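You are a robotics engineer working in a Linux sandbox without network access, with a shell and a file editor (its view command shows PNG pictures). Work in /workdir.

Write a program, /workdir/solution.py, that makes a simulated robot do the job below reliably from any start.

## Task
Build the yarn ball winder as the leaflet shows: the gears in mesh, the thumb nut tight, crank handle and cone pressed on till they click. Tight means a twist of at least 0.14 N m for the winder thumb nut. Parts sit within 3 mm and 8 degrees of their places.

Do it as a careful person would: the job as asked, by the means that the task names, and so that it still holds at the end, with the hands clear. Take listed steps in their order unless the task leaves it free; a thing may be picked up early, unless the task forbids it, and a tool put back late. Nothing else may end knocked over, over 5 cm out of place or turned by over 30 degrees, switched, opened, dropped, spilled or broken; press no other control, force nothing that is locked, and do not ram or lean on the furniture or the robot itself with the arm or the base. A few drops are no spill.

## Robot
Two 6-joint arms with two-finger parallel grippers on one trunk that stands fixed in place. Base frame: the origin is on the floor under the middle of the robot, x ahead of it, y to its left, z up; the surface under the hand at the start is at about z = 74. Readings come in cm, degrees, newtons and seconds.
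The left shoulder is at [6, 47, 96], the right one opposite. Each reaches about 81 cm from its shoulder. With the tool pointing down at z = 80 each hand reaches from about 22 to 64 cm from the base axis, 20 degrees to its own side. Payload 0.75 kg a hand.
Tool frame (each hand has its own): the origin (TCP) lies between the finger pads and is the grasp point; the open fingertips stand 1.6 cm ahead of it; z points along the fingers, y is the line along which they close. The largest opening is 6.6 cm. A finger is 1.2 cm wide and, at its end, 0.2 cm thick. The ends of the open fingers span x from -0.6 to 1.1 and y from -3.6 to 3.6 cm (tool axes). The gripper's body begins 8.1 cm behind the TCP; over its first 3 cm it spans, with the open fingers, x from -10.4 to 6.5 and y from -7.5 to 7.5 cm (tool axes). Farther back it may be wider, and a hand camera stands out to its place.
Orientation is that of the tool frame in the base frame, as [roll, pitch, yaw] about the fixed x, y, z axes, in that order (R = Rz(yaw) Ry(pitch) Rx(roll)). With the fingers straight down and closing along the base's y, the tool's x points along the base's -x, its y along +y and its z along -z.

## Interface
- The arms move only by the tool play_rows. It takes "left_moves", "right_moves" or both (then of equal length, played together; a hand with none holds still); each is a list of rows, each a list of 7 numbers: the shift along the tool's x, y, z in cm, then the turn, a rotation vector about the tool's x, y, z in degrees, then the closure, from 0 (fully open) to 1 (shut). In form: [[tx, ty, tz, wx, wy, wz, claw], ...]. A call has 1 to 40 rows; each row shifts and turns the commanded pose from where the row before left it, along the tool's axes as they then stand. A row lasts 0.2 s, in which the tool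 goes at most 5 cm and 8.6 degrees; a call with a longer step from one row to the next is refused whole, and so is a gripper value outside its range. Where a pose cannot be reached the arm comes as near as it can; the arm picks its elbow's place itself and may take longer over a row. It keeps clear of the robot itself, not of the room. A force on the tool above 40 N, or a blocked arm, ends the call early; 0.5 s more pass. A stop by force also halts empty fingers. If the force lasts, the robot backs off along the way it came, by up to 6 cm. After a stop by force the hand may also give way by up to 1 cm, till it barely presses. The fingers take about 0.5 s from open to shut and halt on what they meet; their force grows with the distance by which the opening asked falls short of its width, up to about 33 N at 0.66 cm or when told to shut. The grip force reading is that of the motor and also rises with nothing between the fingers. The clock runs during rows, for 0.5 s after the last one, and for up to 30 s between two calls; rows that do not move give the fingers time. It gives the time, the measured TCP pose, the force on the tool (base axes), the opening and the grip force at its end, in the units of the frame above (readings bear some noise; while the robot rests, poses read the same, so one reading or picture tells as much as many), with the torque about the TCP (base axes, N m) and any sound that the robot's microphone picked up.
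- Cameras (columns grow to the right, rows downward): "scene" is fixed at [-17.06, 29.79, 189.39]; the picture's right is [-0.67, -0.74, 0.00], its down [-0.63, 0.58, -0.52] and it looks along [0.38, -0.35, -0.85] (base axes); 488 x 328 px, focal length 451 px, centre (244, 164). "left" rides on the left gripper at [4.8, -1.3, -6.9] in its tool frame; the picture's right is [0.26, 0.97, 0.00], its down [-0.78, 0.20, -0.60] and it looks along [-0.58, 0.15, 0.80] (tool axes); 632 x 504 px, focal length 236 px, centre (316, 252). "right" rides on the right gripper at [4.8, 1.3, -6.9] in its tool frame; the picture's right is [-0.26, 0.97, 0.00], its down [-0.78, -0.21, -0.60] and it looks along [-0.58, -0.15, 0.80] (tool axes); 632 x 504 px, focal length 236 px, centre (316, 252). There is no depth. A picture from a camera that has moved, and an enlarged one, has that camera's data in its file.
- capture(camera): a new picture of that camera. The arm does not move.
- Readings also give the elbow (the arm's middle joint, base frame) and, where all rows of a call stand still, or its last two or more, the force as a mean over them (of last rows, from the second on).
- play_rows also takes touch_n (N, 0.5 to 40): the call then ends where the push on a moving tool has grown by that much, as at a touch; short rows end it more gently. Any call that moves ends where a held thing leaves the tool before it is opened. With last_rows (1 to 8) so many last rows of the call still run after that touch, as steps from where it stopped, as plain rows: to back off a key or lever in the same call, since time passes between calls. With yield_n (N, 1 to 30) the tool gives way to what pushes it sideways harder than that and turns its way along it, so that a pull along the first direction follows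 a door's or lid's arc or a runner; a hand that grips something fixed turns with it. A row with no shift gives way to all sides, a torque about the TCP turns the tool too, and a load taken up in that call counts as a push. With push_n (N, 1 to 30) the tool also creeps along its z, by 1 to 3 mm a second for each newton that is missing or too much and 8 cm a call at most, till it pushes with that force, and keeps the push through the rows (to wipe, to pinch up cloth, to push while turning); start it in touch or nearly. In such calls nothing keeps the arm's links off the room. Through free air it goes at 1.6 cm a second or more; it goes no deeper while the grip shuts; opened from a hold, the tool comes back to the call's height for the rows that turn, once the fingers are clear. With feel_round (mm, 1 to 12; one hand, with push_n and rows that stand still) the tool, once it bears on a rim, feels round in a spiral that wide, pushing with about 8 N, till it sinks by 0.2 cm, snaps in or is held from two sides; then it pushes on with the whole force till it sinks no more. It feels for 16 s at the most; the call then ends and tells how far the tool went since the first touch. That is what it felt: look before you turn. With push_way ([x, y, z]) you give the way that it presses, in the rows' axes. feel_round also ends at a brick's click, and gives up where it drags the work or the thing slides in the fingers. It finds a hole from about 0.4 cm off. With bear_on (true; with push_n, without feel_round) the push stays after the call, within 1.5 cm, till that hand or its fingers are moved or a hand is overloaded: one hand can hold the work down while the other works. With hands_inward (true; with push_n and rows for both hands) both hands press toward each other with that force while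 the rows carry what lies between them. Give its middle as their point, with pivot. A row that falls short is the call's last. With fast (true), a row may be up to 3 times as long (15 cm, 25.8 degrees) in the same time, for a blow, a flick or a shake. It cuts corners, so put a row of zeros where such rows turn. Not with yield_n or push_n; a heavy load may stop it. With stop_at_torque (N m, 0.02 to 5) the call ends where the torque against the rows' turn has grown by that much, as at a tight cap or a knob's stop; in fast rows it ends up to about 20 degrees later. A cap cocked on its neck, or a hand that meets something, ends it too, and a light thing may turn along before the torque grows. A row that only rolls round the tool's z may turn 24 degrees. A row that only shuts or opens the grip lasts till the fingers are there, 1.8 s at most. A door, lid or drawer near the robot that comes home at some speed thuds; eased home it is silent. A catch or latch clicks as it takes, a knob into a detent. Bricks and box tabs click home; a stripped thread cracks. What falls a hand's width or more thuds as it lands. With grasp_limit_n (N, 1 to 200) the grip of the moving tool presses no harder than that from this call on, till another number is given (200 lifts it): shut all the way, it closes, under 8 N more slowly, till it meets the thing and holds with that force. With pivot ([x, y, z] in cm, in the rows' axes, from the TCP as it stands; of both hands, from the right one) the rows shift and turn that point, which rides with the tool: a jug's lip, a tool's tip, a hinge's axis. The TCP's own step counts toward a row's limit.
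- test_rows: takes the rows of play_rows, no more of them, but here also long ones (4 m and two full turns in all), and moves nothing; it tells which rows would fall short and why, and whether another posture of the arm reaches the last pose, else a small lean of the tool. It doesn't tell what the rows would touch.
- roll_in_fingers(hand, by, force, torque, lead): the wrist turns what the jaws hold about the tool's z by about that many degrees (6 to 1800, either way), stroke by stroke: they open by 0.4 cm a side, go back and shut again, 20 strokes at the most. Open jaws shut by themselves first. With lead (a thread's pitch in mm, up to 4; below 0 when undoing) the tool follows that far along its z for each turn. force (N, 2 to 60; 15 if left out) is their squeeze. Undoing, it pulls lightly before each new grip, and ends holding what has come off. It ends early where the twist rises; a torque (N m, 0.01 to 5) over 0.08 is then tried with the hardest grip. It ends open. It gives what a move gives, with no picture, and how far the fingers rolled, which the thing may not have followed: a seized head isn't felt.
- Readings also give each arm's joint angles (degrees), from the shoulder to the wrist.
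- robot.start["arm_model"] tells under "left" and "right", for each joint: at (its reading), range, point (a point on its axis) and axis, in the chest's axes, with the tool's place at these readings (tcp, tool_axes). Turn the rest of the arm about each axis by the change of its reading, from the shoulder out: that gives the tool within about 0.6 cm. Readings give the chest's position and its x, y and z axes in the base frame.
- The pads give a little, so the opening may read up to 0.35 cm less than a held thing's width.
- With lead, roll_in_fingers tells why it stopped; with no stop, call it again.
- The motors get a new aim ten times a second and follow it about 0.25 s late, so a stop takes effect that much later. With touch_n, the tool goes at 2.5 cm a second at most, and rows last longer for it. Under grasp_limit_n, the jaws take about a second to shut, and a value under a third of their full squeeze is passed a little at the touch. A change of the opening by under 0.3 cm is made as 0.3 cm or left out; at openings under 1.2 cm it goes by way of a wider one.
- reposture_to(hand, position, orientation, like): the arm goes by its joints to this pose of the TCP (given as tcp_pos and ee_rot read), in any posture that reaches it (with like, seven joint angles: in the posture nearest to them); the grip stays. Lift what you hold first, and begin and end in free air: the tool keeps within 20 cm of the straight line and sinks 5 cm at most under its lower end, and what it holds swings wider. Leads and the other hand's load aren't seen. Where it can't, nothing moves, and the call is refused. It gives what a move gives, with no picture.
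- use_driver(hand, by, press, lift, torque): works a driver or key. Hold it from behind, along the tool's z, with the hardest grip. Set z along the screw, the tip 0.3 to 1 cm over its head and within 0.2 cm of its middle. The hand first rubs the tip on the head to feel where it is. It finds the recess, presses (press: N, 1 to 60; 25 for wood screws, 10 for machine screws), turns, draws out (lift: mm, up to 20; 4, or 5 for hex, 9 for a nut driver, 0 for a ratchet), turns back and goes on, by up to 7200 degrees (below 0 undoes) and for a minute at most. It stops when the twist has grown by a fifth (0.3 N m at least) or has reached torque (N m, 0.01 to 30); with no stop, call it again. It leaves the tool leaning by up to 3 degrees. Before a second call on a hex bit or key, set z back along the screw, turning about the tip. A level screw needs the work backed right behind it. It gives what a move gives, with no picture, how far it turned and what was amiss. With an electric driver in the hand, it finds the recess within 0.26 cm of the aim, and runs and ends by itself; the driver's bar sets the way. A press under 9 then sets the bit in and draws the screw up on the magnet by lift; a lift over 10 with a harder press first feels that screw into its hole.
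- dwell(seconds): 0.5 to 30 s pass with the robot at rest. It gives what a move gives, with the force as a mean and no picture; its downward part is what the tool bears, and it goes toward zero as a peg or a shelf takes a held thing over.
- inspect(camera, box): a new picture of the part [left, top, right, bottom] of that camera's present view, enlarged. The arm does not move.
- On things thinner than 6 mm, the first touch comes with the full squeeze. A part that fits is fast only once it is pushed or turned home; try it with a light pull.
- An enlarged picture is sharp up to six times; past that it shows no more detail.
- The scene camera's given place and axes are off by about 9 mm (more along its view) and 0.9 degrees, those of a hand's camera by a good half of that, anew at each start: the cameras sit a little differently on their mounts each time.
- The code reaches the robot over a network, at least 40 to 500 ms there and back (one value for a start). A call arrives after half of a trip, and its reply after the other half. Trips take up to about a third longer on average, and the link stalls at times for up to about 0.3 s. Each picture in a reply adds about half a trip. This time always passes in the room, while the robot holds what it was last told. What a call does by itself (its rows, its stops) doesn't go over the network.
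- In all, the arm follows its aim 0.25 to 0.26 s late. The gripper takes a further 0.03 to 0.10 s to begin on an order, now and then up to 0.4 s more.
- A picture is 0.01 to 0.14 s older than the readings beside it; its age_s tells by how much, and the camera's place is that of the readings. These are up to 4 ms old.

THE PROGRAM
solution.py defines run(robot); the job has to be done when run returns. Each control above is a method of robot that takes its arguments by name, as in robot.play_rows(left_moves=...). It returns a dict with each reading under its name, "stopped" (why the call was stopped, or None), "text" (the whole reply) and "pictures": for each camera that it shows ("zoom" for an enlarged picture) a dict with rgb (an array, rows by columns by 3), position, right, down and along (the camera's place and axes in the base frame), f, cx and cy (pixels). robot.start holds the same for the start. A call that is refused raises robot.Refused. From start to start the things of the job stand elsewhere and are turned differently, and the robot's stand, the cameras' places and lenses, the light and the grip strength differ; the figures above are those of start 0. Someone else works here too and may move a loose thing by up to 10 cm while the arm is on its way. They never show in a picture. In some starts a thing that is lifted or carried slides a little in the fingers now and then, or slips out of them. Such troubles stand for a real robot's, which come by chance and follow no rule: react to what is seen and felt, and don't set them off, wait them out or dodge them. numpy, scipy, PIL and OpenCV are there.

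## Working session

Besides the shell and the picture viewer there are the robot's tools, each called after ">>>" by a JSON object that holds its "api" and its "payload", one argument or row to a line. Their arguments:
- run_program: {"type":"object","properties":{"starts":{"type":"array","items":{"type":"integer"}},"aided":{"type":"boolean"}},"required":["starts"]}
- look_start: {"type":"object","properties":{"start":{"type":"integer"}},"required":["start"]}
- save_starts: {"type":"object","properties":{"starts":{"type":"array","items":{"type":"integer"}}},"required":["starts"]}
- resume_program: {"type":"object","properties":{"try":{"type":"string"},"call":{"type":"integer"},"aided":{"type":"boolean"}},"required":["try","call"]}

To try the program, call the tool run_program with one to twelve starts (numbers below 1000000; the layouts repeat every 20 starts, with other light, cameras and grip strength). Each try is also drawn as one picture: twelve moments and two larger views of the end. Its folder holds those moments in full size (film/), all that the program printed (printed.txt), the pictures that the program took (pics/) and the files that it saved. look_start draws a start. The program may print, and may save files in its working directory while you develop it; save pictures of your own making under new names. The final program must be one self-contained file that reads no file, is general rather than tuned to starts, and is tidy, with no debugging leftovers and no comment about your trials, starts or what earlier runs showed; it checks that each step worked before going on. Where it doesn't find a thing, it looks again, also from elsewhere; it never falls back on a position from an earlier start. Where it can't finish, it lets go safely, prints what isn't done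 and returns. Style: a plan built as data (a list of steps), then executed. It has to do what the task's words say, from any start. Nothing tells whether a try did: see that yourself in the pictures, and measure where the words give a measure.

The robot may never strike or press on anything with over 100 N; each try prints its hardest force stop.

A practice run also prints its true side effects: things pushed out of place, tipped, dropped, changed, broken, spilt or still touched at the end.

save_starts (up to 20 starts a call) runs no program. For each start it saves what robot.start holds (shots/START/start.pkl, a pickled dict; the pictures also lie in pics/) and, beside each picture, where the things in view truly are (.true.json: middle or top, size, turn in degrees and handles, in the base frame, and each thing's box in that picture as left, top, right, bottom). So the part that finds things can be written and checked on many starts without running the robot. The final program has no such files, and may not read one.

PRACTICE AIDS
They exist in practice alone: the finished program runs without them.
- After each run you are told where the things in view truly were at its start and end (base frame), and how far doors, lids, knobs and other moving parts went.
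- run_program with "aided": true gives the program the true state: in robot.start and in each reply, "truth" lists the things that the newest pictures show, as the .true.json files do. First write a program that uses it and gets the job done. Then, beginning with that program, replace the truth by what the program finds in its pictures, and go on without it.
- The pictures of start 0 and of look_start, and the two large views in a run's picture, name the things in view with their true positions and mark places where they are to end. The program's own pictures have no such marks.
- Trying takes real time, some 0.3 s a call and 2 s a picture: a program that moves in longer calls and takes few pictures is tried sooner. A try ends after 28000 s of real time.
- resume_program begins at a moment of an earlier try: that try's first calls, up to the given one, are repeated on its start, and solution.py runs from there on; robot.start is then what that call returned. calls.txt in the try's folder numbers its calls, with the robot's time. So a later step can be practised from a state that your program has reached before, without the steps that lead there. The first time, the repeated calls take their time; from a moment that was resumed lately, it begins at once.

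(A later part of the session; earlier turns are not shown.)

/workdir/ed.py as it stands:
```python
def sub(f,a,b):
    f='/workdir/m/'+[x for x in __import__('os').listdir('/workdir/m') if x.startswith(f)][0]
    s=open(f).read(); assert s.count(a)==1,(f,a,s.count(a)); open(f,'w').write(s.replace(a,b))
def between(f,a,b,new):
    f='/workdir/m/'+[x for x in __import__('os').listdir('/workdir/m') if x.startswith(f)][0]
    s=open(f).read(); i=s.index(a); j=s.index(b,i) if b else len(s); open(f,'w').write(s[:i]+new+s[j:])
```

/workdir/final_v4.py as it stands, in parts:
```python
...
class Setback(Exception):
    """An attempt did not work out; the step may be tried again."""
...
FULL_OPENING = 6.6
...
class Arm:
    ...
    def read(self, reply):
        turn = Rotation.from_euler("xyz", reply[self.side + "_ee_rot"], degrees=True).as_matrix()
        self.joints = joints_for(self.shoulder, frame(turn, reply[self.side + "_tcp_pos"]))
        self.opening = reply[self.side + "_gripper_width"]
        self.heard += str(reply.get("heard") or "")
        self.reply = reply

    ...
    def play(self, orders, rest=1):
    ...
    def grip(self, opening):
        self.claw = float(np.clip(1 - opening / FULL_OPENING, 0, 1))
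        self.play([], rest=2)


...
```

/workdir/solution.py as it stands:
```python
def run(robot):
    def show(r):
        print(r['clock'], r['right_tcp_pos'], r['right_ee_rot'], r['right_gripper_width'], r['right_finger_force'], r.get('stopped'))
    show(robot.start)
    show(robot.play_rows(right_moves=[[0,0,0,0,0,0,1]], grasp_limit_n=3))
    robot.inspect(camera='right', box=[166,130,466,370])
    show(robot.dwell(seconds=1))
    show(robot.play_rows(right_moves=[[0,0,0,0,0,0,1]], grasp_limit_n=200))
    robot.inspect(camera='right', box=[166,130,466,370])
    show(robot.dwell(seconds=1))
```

```bash
cd /workdir && cp final_v4.py solution.py && sed -n 470,600p final_v4.py; grep -n "\.grip(" final_v4.py; grep -n "^def take" final_v4.py; cat final.sh; ls m
```

```text
        for order in orders:
            for count in range(1, 60):
                poses = [chain(self.shoulder, last + (order - last) * k / count)[2] for k in range(count + 1)]
                steps = [invert(a) @ b for a, b in zip(poses, poses[1:])]
                steps = np.array([np.r_[step[:3, 3], turn_vector(step[:3, :3]) / DEG] for step in steps])
                if (np.linalg.norm(steps.reshape(-1, 2, 3), axis=2) < (4.8, 8.4)).all():
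                    break
            rows += [[*map(float, step), self.claw] for step in steps]
            last = order
        return rows

    def play(self, orders, rest=1):
        rows, short = self.rows_to(orders) + [[0.0] * 6 + [self.claw]] * rest, False
        for first in range(0, len(rows), 40):
            self.read(self.robot.play_rows(**{self.side + "_moves": rows[first:first + 40]}))
            short |= "out of reach" in self.reply["text"]
            if self.reply["stopped"]:
                why = self.reply["stopped"]
                self.anchor()
                raise Setback(f"the {self.side} arm {why}")
        if short:
            self.anchor()
        elif len(orders):
            self.order = orders[-1]

    def anchor(self):
        """Makes the commanded pose known again by ordering the pose that the arm already has."""
        self.order = self.joints
        try:
            self.read(self.robot.reposture_to(hand=self.side, position=list(self.reply[self.side + "_tcp_pos"]),
                                              orientation=list(self.reply[self.side + "_ee_rot"])))
        except self.robot.Refused:
            pass

    def follow(self, path, rest=1):
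        """Leads the joint readings along the path, ordering each joint ahead by its friction."""
        orders, last = [], self.joints
        for q in path:
            moves = abs(q - last) > 0.05 * DEG
            self.falling = np.where(moves, q < last, self.falling)
            last = np.where(moves, q, last)
            orders.append(q - np.where(self.falling, self.lag[1], self.lag[0]))
        self.play(orders, rest)

    def learn_lag(self):
        """Call this after a gentle move through free air."""
        surprise = self.joints - self.order - np.where(self.falling, self.lag[1], self.lag[0])
        self.lag += np.clip(surprise, -DEG, DEG) * np.where([~self.falling, self.falling], 0.8, 0.4)
        self.lag[1] = np.maximum(self.lag[1], self.lag[0] + 0.1 * DEG)

    def glide(self, goal, step=1.0, must=False):
        """Moves the tool along a straight line, step cm a row. If it must, it goes as near as it can."""
        start = self.pose
        way = difference(goal, start, start[:3, 3])
        count = int(max(np.linalg.norm(way[:3]) / step, np.linalg.norm(way[3:]) / (4 * DEG))) + 1
        shares = np.r_[np.arange(1, count) / count, 1 - 0.3 / count, 1]
        path = np.array([self.joints_at(twist(way * share, start[:3, 3]) @ start) for share in shares])
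        if joint_room(path).min() < -6 * DEG and not must:
            raise Setback(f"the {self.side} arm cannot reach that far")
        self.follow(np.clip(path, JOINT_LOW - 7 * DEG, JOINT_HIGH + 7 * DEG))

    def settle(self, goal, point=(0, 0, 0), within=0.05, tries=5, step=1.0):
        """Glides to the goal through free air and corrects until the given point of the tool is there."""
        for _ in range(tries):
            self.glide(goal, step)
            self.learn_lag()
            miss = apply(self.pose, point) - apply(goal, point)
            if np.hypot(*miss[:2]) < within and abs(miss[2]) < 2 * within:
                break

    def roll(self, angle, step, **stop):
        """Turns the wrist alone, by step a row; returns whether a stop ended the turn."""
        count = int(np.ceil(abs(angle) / step))
        rows = [[0.0] * 5 + [float(angle / count / DEG), self.claw]] * count + [[0.0] * 6 + [self.claw]]
        self.read(self.robot.play_rows(**{self.side + "_moves": rows}, **stop))
        self.order = self.joints if self.reply["stopped"] else self.order + np.r_[np.zeros(5), angle]
        return bool(self.reply["stopped"])

    def push(self, force):
        """Presses straight down with that force."""
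        self.read(self.robot.play_rows(**{self.side + "_moves": [[0.0] * 6 + [self.claw]] * 8},
                                       push_n=force, push_way=[float(share) for share in -self.pose[2, :3]]))

    def grip(self, opening):
        self.claw = float(np.clip(1 - opening / FULL_OPENING, 0, 1))
        self.play([], rest=2)


# ---------------------------------------------------------------- measuring in pictures

GAMMA = 2.2
Fit = namedtuple("Fit", "pose weight score count")


def camera_of(picture):
    axes = np.array([picture["right"], picture["down"], picture["along"]], float).T
    return frame(Rotation.from_matrix(axes).as_matrix(), picture["position"])


def sample(image, pixels):
    pixels = pixels.astype(np.float32) - 0.5
    return cv2.remap(image, pixels[..., 0], pixels[..., 1], cv2.INTER_LINEAR, borderMode=cv2.BORDER_REPLICATE)


class View:
    """A picture from a hand camera. Its pose follows the arm's calibration as that improves."""

    def __init__(self, arm, picture):
        self.arm, self.joints = arm, arm.joints
        self.rgb = np.asarray(picture["rgb"])
        self.focal, self.centre = picture["f"], np.array([picture["cx"], picture["cy"]])
        self.fingers = finger_solids(arm.opening)
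        self.light = cv2.GaussianBlur((self.rgb.astype(np.float32) + 4) ** GAMMA, (0, 0), 0.8)
        self.soft = cv2.GaussianBlur(np.sqrt(self.rgb.astype(np.float32) + 4), (0, 0), 0.8)
        self.grains = {}
        self.update()

    def update(self):
        self.tool = self.arm.tool_at(self.joints, self.arm.errors)
        self.camera = self.tool @ self.arm.mount(self.arm.errors)
        self.eye = self.camera[:3, 3]

    def pixels(self, points):
        local = apply(invert(self.camera), points)
        return local[..., :2] / np.maximum(local[..., 2:], 1e-3) * self.focal + self.centre

    def ray(self, pixel):
        return self.camera[:3, :3] @ np.r_[(pixel - self.centre) / self.focal, 1]

    def scale(self, point):
        """Pixels to the cm at that point."""
1317:                arm.grip(FULL_OPENING)
1407:            arm.grip(FULL_OPENING)
1974:    arm.grip(move.opening)
1985:    arm.grip(0)
2012:    arm.grip(opening)
2116:    arm.grip(0)
2158:        arm.grip(0)
2165:        arm.grip(arm.opening + 1)
2212:            arm.grip(NUT_OPENING)
2214:        arm.grip(0)
2221:        arm.grip(NUT_OPENING)
2243:    arm.grip(0)
2253:    arm.grip(4)
1968:def take(bench, move):
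#!/bin/bash
cd /workdir && cat m/[a-w]_*.py | grep -v '^ *note(' > solution.py && python -m py_compile solution.py
a_geometry.py
b_shapes.py
c_arm.py
d_vision.py
e_things.py
f_finding.py
g_bench.py
h_looking.py
i_planning.py
j_handling.py
k_fastening.py
l_steps.py
w_plan.py
```

```bash
cd /workdir && sed -n 1960,2130p final_v4.py; grep -n "^Move\|^# " final_v4.py | sed -n 1,60p
```

```text
# ---------------------------------------------------------------- taking and leaving parts

EMPTY = 0.7
HOPS = [0.06 * np.sqrt(n) * rot_z(2.4 * n)[0] for n in (0, 0, *range(1, 15))]


def take(bench, move):
    """Closes in on the part, looking again on the way, grips it and lifts it free."""
    arm, part = move.arm, move.part
    planned = part.pose @ move.grasp
    part.tried.append(planned)
    bench.travel(arm, backed(planned, STAND_OFFS[0]))
    arm.grip(move.opening)
    for stand_off, reach in zip(STAND_OFFS, (1.5, 0.6)):
        arm.settle(backed(part.pose @ move.grasp, stand_off), within=0.3)
        measure_loose(bench, part, reach)
        drift = difference(part.pose @ move.grasp, planned, planned[:3, 3])
        if np.linalg.norm(drift[:3]) > 1.2 or np.linalg.norm(drift[3:]) > 12 * DEG:
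            raise Setback(f"the {part.name} lies otherwise than it did")
    tool = part.pose @ move.grasp
    arm.settle(tool, within=0.12, tries=3, step=0.6)
    if np.linalg.norm((arm.pose - tool)[:3, 3]) > 0.7:
        raise Setback(f"the fingers are held up near the {part.name}")
    arm.grip(0)
    if not max(move.width - 0.6, EMPTY) < arm.opening < move.opening - 0.25:
        raise Setback(f"the fingers have missed the {part.name}")
    part.put(part.pose, arm)
    arm.held, part.tried = part, []
    lift_free(bench)
    measure_held(bench)


def lift_free(bench):
    arm, part = bench.arm, bench.arm.held
    shift = way_out(bench, arm, part, arm.pose, moving_points(round(arm.opening, 1), part, part.local))
    if shift.any():
        arm.settle(shifted(arm.pose, shift + 0.4 * UP), within=0.2, tries=2, step=0.4)
    arm.glide(shifted(arm.pose, UP * (lift_of(part) + 0.5)), step=0.4, must=True)
    part.seat = None


def bring(arm, pose, **how):
    """Settles the hand so that the part which it holds has this pose."""
    arm.settle(pose @ invert(arm.held.local), arm.held.local[:3, 3], **how)


def let_go(arm, opening):
    arm.follow([arm.joints])
    arm.held.put(arm.held.pose)
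    arm.held = None
    arm.grip(opening)


def withdraw(bench):
    """Draws the hand back along its fingers: by 4 cm, or further where that is free. If it is backed up, it rises."""
    arm = bench.arm
    tools = np.array([backed(arm.pose, by) for by in (4, 6, 8)] + [shifted(arm.pose, 4 * UP)])
    room = bench.room(tools, hand_points(round(arm.opening, 1)))
    free = (room > 0) & (joint_room(joints_for(arm.shoulder, tools)) > 0)
    backed_up = room[0] < min(room[-1], 0) - 0.5
    arm.glide(tools[-1 if backed_up else np.cumprod(free[1:3]).sum()], step=0.6, must=True)


def set_down(bench, move):
    """Puts the held part on the table."""
    arm, part = move.arm, move.part
    above = shifted(move.goal, UP * rise_at(None))
    bench.travel(arm, above @ invert(part.local))
    measure_held(bench)
    bring(arm, above, within=0.2)
    arm.glide(shifted(move.goal, -0.3 * UP) @ invert(part.local), step=0.25)
    let_go(arm, move.opening)
    part.put(move.goal)
    part.halts, part.misses = part.halts + 1, 0
    withdraw(bench)
    if rest_near(part.kind, move.goal) is None:
        bench.lose(part)
    else:
        measure_loose(bench, part, 1.0)


def seated_pose(bench, move):
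    """Of the poses that the part may have on its seat, the one nearest to the move's goal."""
    return max(seated_poses(bench, move.seat), key=lambda pose: np.trace(pose[:3, :3].T @ move.goal[:3, :3]))


def goal_in_view(bench, move):
    """Measures the held part and the winder in the same picture; returns the seated pose."""
    measure_winder(bench, measure_held(bench))
    return seated_pose(bench, move)


def line_up(bench, move, aside):
    """Holds the part just above the way in to its seat, but for aside; returns the pose that it then aims at."""
    arm, part = move.arm, move.part
    for _ in range(4):
        goal = shifted(goal_in_view(bench, move), aside)
        above = shifted(goal, UP * rise_at(move.seat))
        miss = difference(above, part.pose, part.pose[:3, 3])
        if np.linalg.norm(miss[:3]) < 0.35 and np.linalg.norm(miss[3:]) < 1.5 * DEG:
            break
        if np.linalg.norm(miss[3:]) > 15 * DEG:
            raise Setback(f"the {part.name} has swung in the fingers")
        bring(arm, above, within=0.08, step=0.5)
    bring(arm, shifted(goal, UP * (move.seat.depth + 0.35)), within=0.08, tries=3, step=0.2)
    if np.linalg.norm((part.pose - goal)[:2, 3]) > 1:
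        raise Setback(f"the {part.name} does not come over its place")
    return goal


def lower(bench, move, goal, height, step):
    """Lowers the held part to that height over the goal; returns the height at which it is then seen."""
    arm, part = move.arm, move.part
    arm.glide(shifted(goal, UP * height) @ invert(part.local), step)
    goal = goal_in_view(bench, move)
    return part.pose[2, 3] - goal[2, 3]


def insert(bench, move):
    """Finds the way in, in hops; lowers the part as far as it slides by itself, and lets go of it."""
    arm, part, seat = move.arm, move.part, move.seat
    travel = seat.depth - seat.catch
    part.seat = seat
    bench.travel(arm, shifted(move.goal, UP * rise_at(seat)) @ invert(part.local))
    part.misses += 1
    for either in bench.arms:
        either.heard = ""
    for hop in HOPS:
        goal = line_up(bench, move, hop)
        if lower(bench, move, goal, seat.depth - 0.65, 0.1) < seat.depth - min(0.26, 0.4 * travel):
            break
        arm.glide(shifted(arm.pose, UP * HOVER), step=0.3)
    else:
        raise Setback(f"the {part.name} does not find its way in")
    if travel > 0.65 and lower(bench, move, seated_pose(bench, move), seat.catch - 0.2, 0.2) > seat.depth - 0.7:
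        raise Setback(f"the {part.name} does not slide on")
    let_go(arm, move.opening)
    withdraw(bench)


def perform(bench, move):
    """Does the next half of a move: the taking, or, with the part in hand, the leaving."""
    if move.arm.held is None:
        take(bench, move)
    elif move.seat:
        insert(bench, move)
    else:
        set_down(bench, move)


def shove(bench, part, arm, start, end):
    """Makes sure that the part is still there, lowers the shut fingertips beside it, and pushes it along the table."""
    bench.travel(arm, shifted(start, 6 * UP))
    measure_loose(bench, part, 0.6)
    arm.grip(0)
    arm.settle(shifted(start, UP), FINGERTIP, within=0.1, tries=3)
    for tool in (start, end, shifted((start + end) / 2, 3 * UP)):
        arm.glide(tool, step=0.2)


def dislodge(bench, parts):
    """Has parts that no hand can take sought anew. One that was seen there before is first pushed aside."""
    for part in parts:
        way = bench.times_in_vain(part) and way_to_shove(bench, part)
        if way:
            shove(bench, part, *way)
        bench.lose(part)


27:# ---------------------------------------------------------------- geometry
120:# ---------------------------------------------------------------- models of the things
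366:# ---------------------------------------------------------------- the arms
558:# ---------------------------------------------------------------- measuring in pictures
720:# ---------------------------------------------------------------- the things of the job
722:# colour: ranges of log(red / green), log(green / blue) and log(green), each relative to the table.
723:# size: radius of the patch of colour that gives it away. rests: how it may lie on a flat top, the likeliest first.
724:# spins: the turns about its own axis that are worth trying. twins: how many such turns look much alike.
725:# grips: where the fingers may take it.
728:# height: where on the axis. width: the thing's width there. floor: the fingertips stay above this
729:# height of the upright thing. sides: from how many sides it can be taken. leans: of the fingers to its axis.
730:# skews: of the fingers to a lying rod. spare: the further opening that this needs.
731:# depth: how far the fingertips reach past the axis at most. cost: how much the grip is to be avoided.
853:# ---------------------------------------------------------------- finding things
1029:# ---------------------------------------------------------------- calibration
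1031:# The pose of a landmark in the camera's frame, with its weight. Without one, that of the hand's own fingertips.
1127:# ---------------------------------------------------------------- moving among the things
1135:# back: how far the hand first draws back along its fingers. aside: how far the way is then shifted.
1136:# The room around the hand has to grow by widening for each cm that it is from either end, up to margin.
1269:# ---------------------------------------------------------------- looking
1449:# ---------------------------------------------------------------- planning a move
1451:# host: the name of what the part sits on. place: where, in the host's frame. depth: how far it slides on.
1452:# turns: gives the turns about its axis that the part may have there.
1453:# catch: how far above its place it stops until it is screwed or pressed home. lean: the hand's greatest lean there.
1456:# grasp: the tool's pose in the part's frame. width: the part's, between the fingers.
1457:# opening: that of the fingers as they come and go. goal: the pose that the part is to have.
1458:# seat: the seat in which the move ends; None for a halt on the table.
1459:Move = namedtuple("Move", "part arm grasp width opening cost goal seat", defaults=(None, None))
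1835:# ---------------------------------------------------------------- measuring close up
1962:# ---------------------------------------------------------------- taking and leaving parts
2170:# ---------------------------------------------------------------- fastening
2258:# ---------------------------------------------------------------- the steps
2310:# ---------------------------------------------------------------- the plan
```

```bash
cd /workdir && python - <<'E'
from ed import *
sub('c_', '''        self.claw = float(np.clip(1 - opening / FULL_OPENING, 0, 1))
        self.play([], rest=2)
''', '''        self.claw = float(np.clip(1 - opening / FULL_OPENING, 0, 1))
        self.play([], rest=2)

    def ease_shut(self):
        """Shuts the fingers slowly and lightly, so that a thing lying askew turns between them; then in full."""
        self.claw = 1.0
        for limit in (3, 200):
            rows = [[0.0] * 6 + [self.claw]] * 4
            self.read(self.robot.play_rows(**{self.side + "_moves": rows}, grasp_limit_n=limit))
''')
sub('j_', '''        raise Setback(f"the fingers are held up near the {part.name}")
    arm.grip(0)
''', '''        raise Setback(f"the fingers are held up near the {part.name}")
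    if abs(move.grasp[2, 1]) > 0.2:
        arm.ease_shut()
    arm.grip(0)
''')
E
./final.sh && diff final_v4.py solution.py; python t80.py; awk 'length>120' solution.py | wc -l; cp solution.py final_v5.py
```

```text
556a557,563
>     def ease_shut(self):
>         """Shuts the fingers slowly and lightly, so that a thing lying askew turns between them; then in full."""
>         self.claw = 1.0
>         for limit in (3, 200):
>             rows = [[0.0] * 6 + [self.claw]] * 4
>             self.read(self.robot.play_rows(**{self.side + "_moves": rows}, grasp_limit_n=limit))
> 
1984a1992,1993
>     if abs(move.grasp[2, 1]) > 0.2:
>         arm.ease_shut()
unused run
any_turn {'bench'}
either_way {'bench'}
pin_outwards {'bench'}
undefined set()
0
```

>>> {"api": "run_program", "payload": {
  "starts": [127,131,132,133,134,135,136],
  "aided": false
}}

```text
start 127: the program ran to its end; ended at 1859 s after 942 calls; force stops 0; side effects: none; picture: runs/049_start127/film.png
truly, at the start (base frame, cm): brass spacer middle [31.4, -1.6, 74.5], turned 156.0 degrees; brass spacer middle [42.2, 3.4, 74.5], turned -109.0 degrees; large gear middle [62.7, -33.2, 75.7], turned -92.0 degrees; small gear middle [41.7, 11.6, 76.0], turned 119.0 degrees; yarn guide middle [58.7, 15.3, 80.0], turned -79.0 degrees; winder thumb nut middle [47.9, -37.2, 74.6], turned 25.0 degrees; crank handle middle [58.5, -0.9, 74.9], turned -168.0 degrees; winding cone middle [45.2, -30.0, 76.6], turned -130.0 degrees; parts holder middle [59.3, 12.3, 75.6], turned -79.0 degrees
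truly, at the end (base frame, cm): brass spacer middle [48.2, -9.5, 76.5], turned 143.0 degrees; brass spacer middle [48.2, -18.7, 76.5], turned -99.0 degrees; large gear middle [48.2, -18.7, 78.7], turned -77.0 degrees; small gear middle [48.2, -9.5, 79.0], turned 100.0 degrees; yarn guide middle [48.2, -1.3, 80.2], turned -90.0 degrees; winder thumb nut middle [48.2, -18.7, 80.6], turned 123.0 degrees; crank handle middle [49.2, -22.9, 80.7], turned 163.0 degrees; winding cone middle [48.2, -9.5, 83.8], turned 39.0 degrees; teal mailer right front ear middle [33.1, 46.1, 74.1], turned to -0.0 degrees (shut 90.0, open 0.0); teal mailer right inner wall middle [42.8, 37.7, 74.1], turned to 0.0 degrees (shut 90.0, open 0.0); teal mailer right wall top middle [42.8, 41.4, 74.1], turned to 0.0 degrees (shut 90.0, open 0.0); teal mailer right outer wall middle [42.8, 45.2, 74.1], turned to 0.0 degrees (shut 90.0, open 0.0); safety pin box middle [52.5, 29.0, 74.8], turned -97.0 degrees; teal mailer front wall middle [33.0, 59.0, 74.1], turned to 0.0 degrees (shut 90.0, open 0.0); teal mailer right back ear middle [52.5, 46.1, 74.1], turned to 0.0 degrees (shut 90.0, open 0.0); teal mailer middle [42.8, 59.0, 74.1], turned -90.0 degrees
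truly, parts that move: teal mailer right front ear turns from 90 (shut) to 0 (open) degrees: -0 at the start, -0 to -0 on the way, -0 at the end; teal mailer right inner wall turns from 90 (shut) to 0 (open) degrees: 0 at the start, 0 to 0 on the way, 0 at the end; teal mailer right wall top turns from 90 (shut) to 0 (open) degrees: 0 at the start, 0 to 0 on the way, 0 at the end; teal mailer right outer wall turns from 90 (shut) to 0 (open) degrees: 0 at the start, 0 to 0 on the way, 0 at the end; teal mailer front wall turns from 90 (shut) to 0 (open) degrees: 0 at the start, 0 to 0 on the way, 0 at the end; teal mailer right back ear turns from 90 (shut) to 0 (open) degrees: 0 at the start, 0 to 0 on the way, 0 at the end; teal mailer right lid wing turns from 90 (shut) to 0 (open) degrees: 0 at the start, 0 to 0 on the way, 0 at the end; teal mailer lid turns from 90 (shut) to 0 (open) degrees: -0 at the start, -0 to -0 on the way, -0 at the end
thumb nut screwed on tight: the right arm stopped in row 20 (right hand): the held thing left the tool; the commanded pose is now the measured one
thumb nut screwed on tight: the thumb nut does not sit on the winder as it should
crank handle pressed on to the large gear's pin: the right arm cannot reach that far
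crank handle pressed on to the large gear's pin: the crank handle does not sit on the winder as it should
crank handle pressed on to the large gear's pin: the crank handle has not clicked
crank handle pressed on to the large gear's pin: the crank handle does not sit on the winder as it should
crank handle pressed on to the large gear's pin: the crank handle does not get to its place
crank handle pressed on to the large gear's pin: the crank handle does not sit on the winder as it should
crank handle pressed on to the large gear's pin: the crank handle does not sit on the winder as it should
cone pressed on to the small gear: the cone has not clicked
cone pressed on to the small gear: the cone has not clicked
The winder is built.

start 131: the program ran to its end; ended at 1117 s after 505 calls; force stops 0; side effects: none; picture: runs/049_start131/film.png
truly, at the start (base frame, cm): brass spacer middle [28.3, -8.5, 74.5], turned -11.0 degrees; brass spacer middle [36.8, -35.7, 74.5], turned 175.0 degrees; large gear middle [58.3, -45.4, 75.7], turned 7.0 degrees; small gear middle [32.4, 2.2, 76.0], turned 96.0 degrees; yarn guide middle [44.0, 10.8, 80.0], turned -79.0 degrees; winder thumb nut middle [27.1, -31.7, 74.6], turned 140.0 degrees; crank handle middle [41.3, -26.5, 76.9], turned -128.0 degrees; winding cone middle [38.7, -47.8, 76.5], turned -147.0 degrees; parts holder middle [44.6, 7.9, 75.6], turned -79.0 degrees; safety pin box middle [47.5, 24.0, 74.8], turned -97.0 degrees; leaflet middle [66.2, -14.3, 87.3], turned -83.0 degrees; teal mailer right inner wall middle [37.8, 32.7, 74.1], turned to 0.0 degrees (shut 90.0, open 0.0); teal mailer right wall top middle [37.8, 36.4, 74.1], turned to 0.0 degrees (shut 90.0, open 0.0)
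truly, at the end (base frame, cm): brass spacer middle [43.2, -14.5, 76.5], turned -27.0 degrees; large gear middle [43.2, -23.7, 78.7], turned 17.0 degrees; small gear middle [43.2, -14.5, 79.0], turned 91.0 degrees; yarn guide middle [43.2, -6.3, 80.2], turned -92.0 degrees; winder thumb nut middle [43.2, -23.7, 80.5], turned 133.0 degrees; crank handle middle [47.4, -22.4, 80.7], turned -112.0 degrees; winding cone middle [43.2, -14.5, 83.8], turned -139.0 degrees; teal mailer right front ear middle [28.1, 41.1, 74.1], turned to -0.0 degrees (shut 90.0, open 0.0); teal mailer right inner wall middle [37.8, 32.7, 74.1], turned to 0.0 degrees (shut 90.0, open 0.0); teal mailer right wall top middle [37.8, 36.4, 74.1], turned to 0.0 degrees (shut 90.0, open 0.0); teal mailer right outer wall middle [37.8, 40.2, 74.1], turned to 0.0 degrees (shut 90.0, open 0.0); safety pin box middle [47.5, 24.0, 74.8], turned -97.0 degrees; teal mailer front wall middle [28.0, 54.0, 74.1], turned to 0.0 degrees (shut 90.0, open 0.0); teal mailer right back ear middle [47.5, 41.1, 74.1], turned to 0.0 degrees (shut 90.0, open 0.0); teal mailer middle [37.8, 54.0, 74.1], turned -90.0 degrees; parts holder middle [44.4, 8.1, 75.6], turned -79.0 degrees
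truly, parts that move: teal mailer right inner wall turns from 90 (shut) to 0 (open) degrees: 0 at the start, 0 to 0 on the way, 0 at the end; teal mailer right wall top turns from 90 (shut) to 0 (open) degrees: 0 at the start, 0 to 0 on the way, 0 at the end; teal mailer right front ear turns from 90 (shut) to 0 (open) degrees: -0 at the start, -0 to -0 on the way, -0 at the end; teal mailer right outer wall turns from 90 (shut) to 0 (open) degrees: 0 at the start, 0 to 0 on the way, 0 at the end; teal mailer front wall turns from 90 (shut) to 0 (open) degrees: 0 at the start, 0 to 0 on the way, 0 at the end; teal mailer right back ear turns from 90 (shut) to 0 (open) degrees: 0 at the start, 0 to 0 on the way, 0 at the end; teal mailer right lid wing turns from 90 (shut) to 0 (open) degrees: 0 at the start, 0 to 0 on the way, 0 at the end
large gear on the threaded axle: the large gear is not where it was
cone pressed on to the small gear: the cone lies otherwise than it did
The winder is built.

start 132: the program ran to its end; ended at 1096 s after 491 calls; force stops 0; side effects: none; picture: runs/049_start132/film.png
truly, at the start (base frame, cm): brass spacer middle [38.3, -22.8, 74.5], turned 43.0 degrees; brass spacer middle [37.2, -1.3, 74.5], turned -31.0 degrees; large gear middle [59.8, -34.2, 75.7], turned 179.0 degrees; small gear middle [62.3, -10.7, 76.0], turned 61.0 degrees; yarn guide middle [52.5, 7.6, 80.0], turned -123.0 degrees; winder thumb nut middle [36.7, -29.1, 74.6], turned 38.0 degrees; crank handle middle [58.9, -22.2, 74.9], turned 27.0 degrees; winding cone middle [35.1, -42.3, 76.6], turned -106.0 degrees; parts holder middle [50.8, 5.1, 75.6], turned -123.0 degrees; safety pin box middle [52.5, 19.0, 74.8], turned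 -97.0 degrees; teal mailer right inner wall middle [42.8, 27.7, 74.1], turned to 0.0 degrees (shut 90.0, open 0.0); teal mailer right wall top middle [42.8, 31.4, 74.1], turned to 0.0 degrees (shut 90.0, open 0.0); teal mailer right outer wall middle [42.8, 35.2, 74.1], turned to 0.0 degrees (shut 90.0, open 0.0); teal mailer right front ear middle [33.1, 36.1, 74.1], turned to -0.0 degrees (shut 90.0, open 0.0)
truly, at the end (base frame, cm): brass spacer middle [48.2, -19.5, 76.5], turned 43.0 degrees; brass spacer middle [48.2, -28.7, 76.5], turned -64.0 degrees; large gear middle [48.2, -28.7, 78.7], turned -179.0 degrees; small gear middle [48.2, -19.5, 79.0], turned -1.0 degrees; yarn guide middle [48.2, -11.3, 80.2], turned 90.0 degrees; winder thumb nut middle [48.2, -28.7, 80.6], turned 33.0 degrees; crank handle middle [43.8, -28.7, 80.7], turned 133.0 degrees; winding cone middle [48.2, -19.5, 83.8], turned -145.0 degrees; teal mailer right front ear middle [33.1, 36.1, 74.1], turned to -0.0 degrees (shut 90.0, open 0.0); teal mailer right outer wall middle [42.8, 35.2, 74.1], turned to 0.0 degrees (shut 90.0, open 0.0); teal mailer front wall middle [33.0, 49.0, 74.1], turned to 0.0 degrees (shut 90.0, open 0.0); teal mailer right wall top middle [42.8, 31.4, 74.1], turned to 0.0 degrees (shut 90.0, open 0.0); teal mailer right inner wall middle [42.8, 27.7, 74.1], turned to 0.0 degrees (shut 90.0, open 0.0); teal mailer middle [42.8, 49.0, 74.1], turned -90.0 degrees; safety pin box middle [52.5, 19.0, 74.8], turned -97.0 degrees; teal mailer back wall middle [52.7, 49.0, 74.1], turned to -0.0 degrees (shut 90.0, open 0.0)
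truly, parts that move: teal mailer right inner wall turns from 90 (shut) to 0 (open) degrees: 0 at the start, 0 to 0 on the way, 0 at the end; teal mailer right wall top turns from 90 (shut) to 0 (open) degrees: 0 at the start, 0 to 0 on the way, 0 at the end; teal mailer right outer wall turns from 90 (shut) to 0 (open) degrees: 0 at the start, 0 to 0 on the way, 0 at the end; teal mailer right front ear turns from 90 (shut) to 0 (open) degrees: -0 at the start, -0 to -0 on the way, -0 at the end; teal mailer front wall turns from 90 (shut) to 0 (open) degrees: 0 at the start, 0 to 0 on the way, 0 at the end; teal mailer back wall turns from 90 (shut) to 0 (open) degrees: -0 at the start, -0 to -0 on the way, -0 at the end; teal mailer right back ear turns from 90 (shut) to 0 (open) degrees: 0 at the start, 0 to 0 on the way, 0 at the end; teal mailer right lid wing turns from 90 (shut) to 0 (open) degrees: 0 at the start, 0 to 0 on the way, 0 at the end
The winder is built.

start 133: the program ran to its end; ended at 1120 s after 482 calls; force stops 0; side effects: none; picture: runs/049_start133/film.png
truly, at the start (base frame, cm): brass spacer middle [35.4, -11.2, 74.5], turned -107.0 degrees; brass spacer middle [37.6, -32.2, 74.5], turned -132.0 degrees; large gear middle [49.4, -37.2, 75.7], turned -15.0 degrees; small gear middle [32.4, 0.2, 76.0], turned 87.0 degrees; yarn guide middle [56.9, 13.3, 80.0], turned -108.0 degrees; winder thumb nut middle [34.9, -16.9, 74.6], turned 22.0 degrees; crank handle middle [57.8, -24.6, 74.9], turned -36.0 degrees; winding cone middle [33.3, -42.6, 76.6], turned -90.0 degrees; parts holder middle [56.0, 10.4, 75.6], turned -108.0 degrees; safety pin box middle [52.5, 29.0, 74.8], turned -97.0 degrees;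 teal mailer right inner wall middle [42.8, 37.7, 74.1], turned to 0.0 degrees (shut 90.0, open 0.0); teal mailer right wall top middle [42.8, 41.4, 74.1], turned to 0.0 degrees (shut 90.0, open 0.0); teal mailer right outer wall middle [42.8, 45.2, 74.1], turned to 0.0 degrees (shut 90.0, open 0.0); teal mailer right front ear middle [33.1, 46.1, 74.1], turned to -0.0 degrees (shut 90.0, open 0.0)
truly, at the end (base frame, cm): brass spacer middle [48.2, -9.5, 76.5], turned -121.0 degrees; large gear middle [48.2, -18.7, 78.7], turned 11.0 degrees; small gear middle [48.2, -9.5, 79.0], turned 52.0 degrees; yarn guide middle [48.2, -1.3, 80.2], turned -90.0 degrees; winder thumb nut middle [48.2, -18.7, 80.6], turned 16.0 degrees; crank handle middle [52.5, -17.8, 80.7], turned 144.0 degrees; winding cone middle [48.2, -9.5, 83.8], turned -122.0 degrees; teal mailer right front ear middle [33.1, 46.1, 74.1], turned to -0.0 degrees (shut 90.0, open 0.0); teal mailer right inner wall middle [42.8, 37.7, 74.1], turned to 0.0 degrees (shut 90.0, open 0.0); teal mailer right wall top middle [42.8, 41.4, 74.1], turned to 0.0 degrees (shut 90.0, open 0.0); teal mailer right outer wall middle [42.8, 45.2, 74.1], turned to 0.0 degrees (shut 90.0, open 0.0); safety pin box middle [52.5, 29.0, 74.8], turned -97.0 degrees; teal mailer front wall middle [33.0, 59.0, 74.1], turned to 0.0 degrees (shut 90.0, open 0.0); teal mailer right back ear middle [52.5, 46.1, 74.1], turned to 0.0 degrees (shut 90.0, open 0.0); teal mailer middle [42.8, 59.0, 74.1], turned -90.0 degrees
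truly, parts that move: teal mailer right inner wall turns from 90 (shut) to 0 (open) degrees: 0 at the start, 0 to 0 on the way, 0 at the end; teal mailer right wall top turns from 90 (shut) to 0 (open) degrees: 0 at the start, 0 to 0 on the way, 0 at the end; teal mailer right outer wall turns from 90 (shut) to 0 (open) degrees: 0 at the start, 0 to 0 on the way, 0 at the end; teal mailer right front ear turns from 90 (shut) to 0 (open) degrees: -0 at the start, -0 to -0 on the way, -0 at the end; teal mailer front wall turns from 90 (shut) to 0 (open) degrees: 0 at the start, 0 to 0 on the way, 0 at the end; teal mailer right back ear turns from 90 (shut) to 0 (open) degrees: 0 at the start, 0 to 0 on the way, 0 at the end; teal mailer right lid wing turns from 90 (shut) to 0 (open) degrees: 0 at the start, 0 to 0 on the way, 0 at the end
The winder is built.

start 134: the program ran to its end; ended at 1077 s after 540 calls; force stops 0; side effects: none; picture: runs/049_start134/film.png
truly, at the start (base frame, cm): brass spacer middle [57.1, 2.5, 74.5], turned 26.0 degrees; brass spacer middle [51.7, 6.0, 74.5], turned 131.0 degrees; large gear middle [55.5, -36.9, 75.7], turned -120.0 degrees; small gear middle [31.9, -26.8, 76.0], turned 164.0 degrees; yarn guide middle [51.5, 18.7, 80.0], turned -97.0 degrees; winder thumb nut middle [35.1, 4.4, 74.6], turned 65.0 degrees; crank handle middle [40.2, 3.5, 74.9], turned 178.0 degrees; winding cone middle [60.8, -20.2, 76.6], turned -118.0 degrees; parts holder middle [51.1, 15.7, 75.6], turned -97.0 degrees; safety pin box middle [52.5, 29.0, 74.8], turned -97.0 degrees; teal mailer right inner wall middle [42.8, 37.7, 74.1], turned to 0.0 degrees (shut 90.0, open 0.0); teal mailer right wall top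 middle [42.8, 41.4, 74.1], turned to 0.0 degrees (shut 90.0, open 0.0); teal mailer right outer wall middle [42.8, 45.2, 74.1], turned to 0.0 degrees (shut 90.0, open 0.0); teal mailer right front ear middle [33.1, 46.1, 74.1], turned to -0.0 degrees (shut 90.0, open 0.0); teal mailer right back ear middle [52.5, 46.1, 74.1], turned to 0.0 degrees (shut 90.0, open 0.0)
truly, at the end (base frame, cm): large gear middle [48.2, -18.7, 78.7], turned -84.0 degrees; small gear middle [48.2, -9.5, 79.0], turned 64.0 degrees; yarn guide middle [48.2, -1.3, 80.2], turned -90.0 degrees; winder thumb nut middle [48.2, -18.7, 80.6], turned 77.0 degrees; crank handle middle [48.6, -23.1, 80.7], turned 141.0 degrees; winding cone middle [48.2, -9.5, 83.8], turned 166.0 degrees; teal mailer right front ear middle [33.1, 46.1, 74.1], turned to -0.0 degrees (shut 90.0, open 0.0); teal mailer right inner wall middle [42.8, 37.7, 74.1], turned to 0.0 degrees (shut 90.0, open 0.0); teal mailer right wall top middle [42.8, 41.4, 74.1], turned to 0.0 degrees (shut 90.0, open 0.0); teal mailer right outer wall middle [42.8, 45.2, 74.1], turned to 0.0 degrees (shut 90.0, open 0.0); safety pin box middle [52.5, 29.0, 74.8], turned -97.0 degrees; teal mailer front wall middle [33.0, 59.0, 74.1], turned to 0.0 degrees (shut 90.0, open 0.0); teal mailer right back ear middle [52.5, 46.1, 74.1], turned to 0.0 degrees (shut 90.0, open 0.0); parts holder middle [51.1, 15.7, 75.6], turned -96.0 degrees; teal mailer middle [42.8, 59.0, 74.1], turned -90.0 degrees
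truly, parts that move: teal mailer right inner wall turns from 90 (shut) to 0 (open) degrees: 0 at the start, 0 to 0 on the way, 0 at the end; teal mailer right wall top turns from 90 (shut) to 0 (open) degrees: 0 at the start, 0 to 0 on the way, 0 at the end; teal mailer right outer wall turns from 90 (shut) to 0 (open) degrees: 0 at the start, 0 to 0 on the way, 0 at the end; teal mailer right front ear turns from 90 (shut) to 0 (open) degrees: -0 at the start, -0 to -0 on the way, -0 at the end; teal mailer right back ear turns from 90 (shut) to 0 (open) degrees: 0 at the start, 0 to 0 on the way, 0 at the end; teal mailer front wall turns from 90 (shut) to 0 (open) degrees: 0 at the start, 0 to 0 on the way, 0 at the end; teal mailer right lid wing turns from 90 (shut) to 0 (open) degrees: 0 at the start, 0 to 0 on the way, 0 at the end
spacer on the plain axle: the spacer is not where it was
The winder is built.

start 135: the program ran to its end; ended at 1059 s after 502 calls; force stops 0; side effects: none; picture: runs/049_start135/film.png
truly, at the start (base frame, cm): brass spacer middle [54.1, 14.1, 74.5], turned -81.0 degrees; brass spacer middle [22.2, 4.9, 74.5], turned -1.0 degrees; large gear middle [44.0, -36.6, 75.7], turned -120.0 degrees; small gear middle [27.4, -8.6, 76.0], turned 129.0 degrees; yarn guide middle [49.3, 2.0, 80.0], turned -63.0 degrees; winder thumb nut middle [20.8, -28.3, 74.6], turned -110.0 degrees; crank handle middle [51.4, 21.7, 74.9], turned -56.0 degrees; winding cone middle [46.2, -20.8, 76.6], turned 89.0 degrees; safety pin box middle [42.5, 29.0, 74.8], turned -97.0 degrees; parts holder middle [50.6, -0.6, 75.6], turned -63.0 degrees; teal mailer right inner wall middle [32.8, 37.7, 74.1], turned to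 0.0 degrees (shut 90.0, open 0.0); teal mailer right wall top middle [32.8, 41.4, 74.1], turned to 0.0 degrees (shut 90.0, open 0.0); leaflet middle [68.0, -6.4, 87.3], turned -88.0 degrees; teal mailer right outer wall middle [32.8, 45.2, 74.1], turned to 0.0 degrees (shut 90.0, open 0.0); teal mailer right back ear middle [42.5, 46.1, 74.1], turned to 0.0 degrees (shut 90.0, open 0.0); teal mailer right lid wing middle [52.4, 47.2, 74.1], turned to 0.0 degrees (shut 90.0, open 0.0)
truly, at the end (base frame, cm): brass spacer middle [38.2, -18.7, 76.5], turned -92.0 degrees; large gear middle [38.2, -18.7, 78.7], turned -82.0 degrees; small gear middle [38.2, -9.5, 79.0], turned 110.0 degrees; yarn guide middle [38.2, -1.3, 80.2], turned -90.0 degrees; winder thumb nut middle [38.2, -18.7, 80.5], turned -165.0 degrees; crank handle middle [38.8, -23.0, 80.7], turned 15.0 degrees; winding cone middle [38.2, -9.5, 83.8], turned 162.0 degrees; teal mailer right inner wall middle [32.8, 37.7, 74.1], turned to 0.0 degrees (shut 90.0, open 0.0); teal mailer right wall top middle [32.8, 41.4, 74.1], turned to 0.0 degrees (shut 90.0, open 0.0); teal mailer right front ear middle [23.1, 46.1, 74.1], turned to -0.0 degrees (shut 90.0, open 0.0); teal mailer right outer wall middle [32.8, 45.2, 74.1], turned to 0.0 degrees (shut 90.0, open 0.0); safety pin box middle [42.5, 29.0, 74.8], turned -97.0 degrees; teal mailer right back ear middle [42.5, 46.1, 74.1], turned to 0.0 degrees (shut 90.0, open 0.0); teal mailer middle [32.8, 59.0, 74.1], turned -90.0 degrees; teal mailer right lid wing middle [52.4, 47.2, 74.1], turned to 0.0 degrees (shut 90.0, open 0.0); teal mailer back wall middle [42.6, 59.0, 74.1], turned to -0.0 degrees (shut 90.0, open 0.0)
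truly, parts that move: teal mailer right inner wall turns from 90 (shut) to 0 (open) degrees: 0 at the start, 0 to 0 on the way, 0 at the end; teal mailer right wall top turns from 90 (shut) to 0 (open) degrees: 0 at the start, 0 to 0 on the way, 0 at the end; teal mailer right outer wall turns from 90 (shut) to 0 (open) degrees: 0 at the start, 0 to 0 on the way, 0 at the end; teal mailer right back ear turns from 90 (shut) to 0 (open) degrees: 0 at the start, 0 to 0 on the way, 0 at the end; teal mailer right lid wing turns from 90 (shut) to 0 (open) degrees: 0 at the start, 0 to 0 on the way, 0 at the end; teal mailer right front ear turns from 90 (shut) to 0 (open) degrees: -0 at the start, -0 to -0 on the way, -0 at the end; teal mailer back wall turns from 90 (shut) to 0 (open) degrees: -0 at the start, -0 to -0 on the way, -0 at the end
The winder is built.

start 136: the program ran to its end; ended at 1064 s after 462 calls; force stops 0; side effects: none; picture: runs/049_start136/film.png
truly, at the start (base frame, cm): brass spacer middle [31.0, -37.3, 74.5], turned -18.0 degrees; brass spacer middle [24.1, -39.2, 74.5], turned -63.0 degrees; large gear middle [52.6, -41.3, 75.7], turned -123.0 degrees; small gear middle [31.4, -2.2, 76.0], turned 18.0 degrees; yarn guide middle [45.4, 10.3, 80.0], turned -111.0 degrees; winder thumb nut middle [33.8, -22.1, 74.6], turned 155.0 degrees; crank handle middle [33.5, -11.2, 74.9], turned -149.0 degrees; winding cone middle [33.0, -51.8, 76.6], turned 19.0 degrees; parts holder middle [44.4, 7.5, 75.6], turned -111.0 degrees; safety pin box middle [47.5, 24.0, 74.8], turned -97.0 degrees; teal mailer right inner wall middle [37.8, 32.7, 74.1], turned to 0.0 degrees (shut 90.0, open 0.0)
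truly, at the end (base frame, cm): brass spacer middle [43.2, -14.5, 76.5], turned 13.0 degrees; large gear middle [43.2, -23.7, 78.7], turned -89.0 degrees; small gear middle [43.2, -14.5, 79.0], turned -27.0 degrees; yarn guide middle [43.2, -6.3, 80.2], turned -90.0 degrees; winder thumb nut middle [43.2, -23.7, 80.6], turned 147.0 degrees; crank handle middle [43.3, -28.1, 80.7], turned -87.0 degrees; winding cone middle [43.2, -14.5, 83.8], turned 136.0 degrees; teal mailer right front ear middle [28.1, 41.1, 74.1], turned to -0.0 degrees (shut 90.0, open 0.0); teal mailer right inner wall middle [37.8, 32.7, 74.1], turned to 0.0 degrees (shut 90.0, open 0.0); teal mailer right wall top middle [37.8, 36.4, 74.1], turned to 0.0 degrees (shut 90.0, open 0.0); teal mailer right outer wall middle [37.8, 40.2, 74.1], turned to 0.0 degrees (shut 90.0, open 0.0); teal mailer front wall middle [28.0, 54.0, 74.1], turned to 0.0 degrees (shut 90.0, open 0.0); safety pin box middle [47.5, 24.0, 74.8], turned -97.0 degrees; teal mailer right back ear middle [47.5, 41.1, 74.1], turned to 0.0 degrees (shut 90.0, open 0.0); teal mailer middle [37.8, 54.0, 74.1], turned -90.0 degrees; teal mailer back wall middle [47.7, 54.0, 74.1], turned to -0.0 degrees (shut 90.0, open 0.0)
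truly, parts that move: teal mailer right inner wall turns from 90 (shut) to 0 (open) degrees: 0 at the start, 0 to 0 on the way, 0 at the end; teal mailer right front ear turns from 90 (shut) to 0 (open) degrees: -0 at the start, -0 to -0 on the way, -0 at the end; teal mailer right wall top turns from 90 (shut) to 0 (open) degrees: 0 at the start, 0 to 0 on the way, 0 at the end; teal mailer right outer wall turns from 90 (shut) to 0 (open) degrees: 0 at the start, 0 to 0 on the way, 0 at the end; teal mailer front wall turns from 90 (shut) to 0 (open) degrees: 0 at the start, 0 to 0 on the way, 0 at the end; teal mailer right back ear turns from 90 (shut) to 0 (open) degrees: 0 at the start, 0 to 0 on the way, 0 at the end; teal mailer right lid wing turns from 90 (shut) to 0 (open) degrees: 0 at the start, 0 to 0 on the way, 0 at the end; teal mailer back wall turns from 90 (shut) to 0 (open) degrees: -0 at the start, -0 to -0 on the way, -0 at the end
The winder is built.
```

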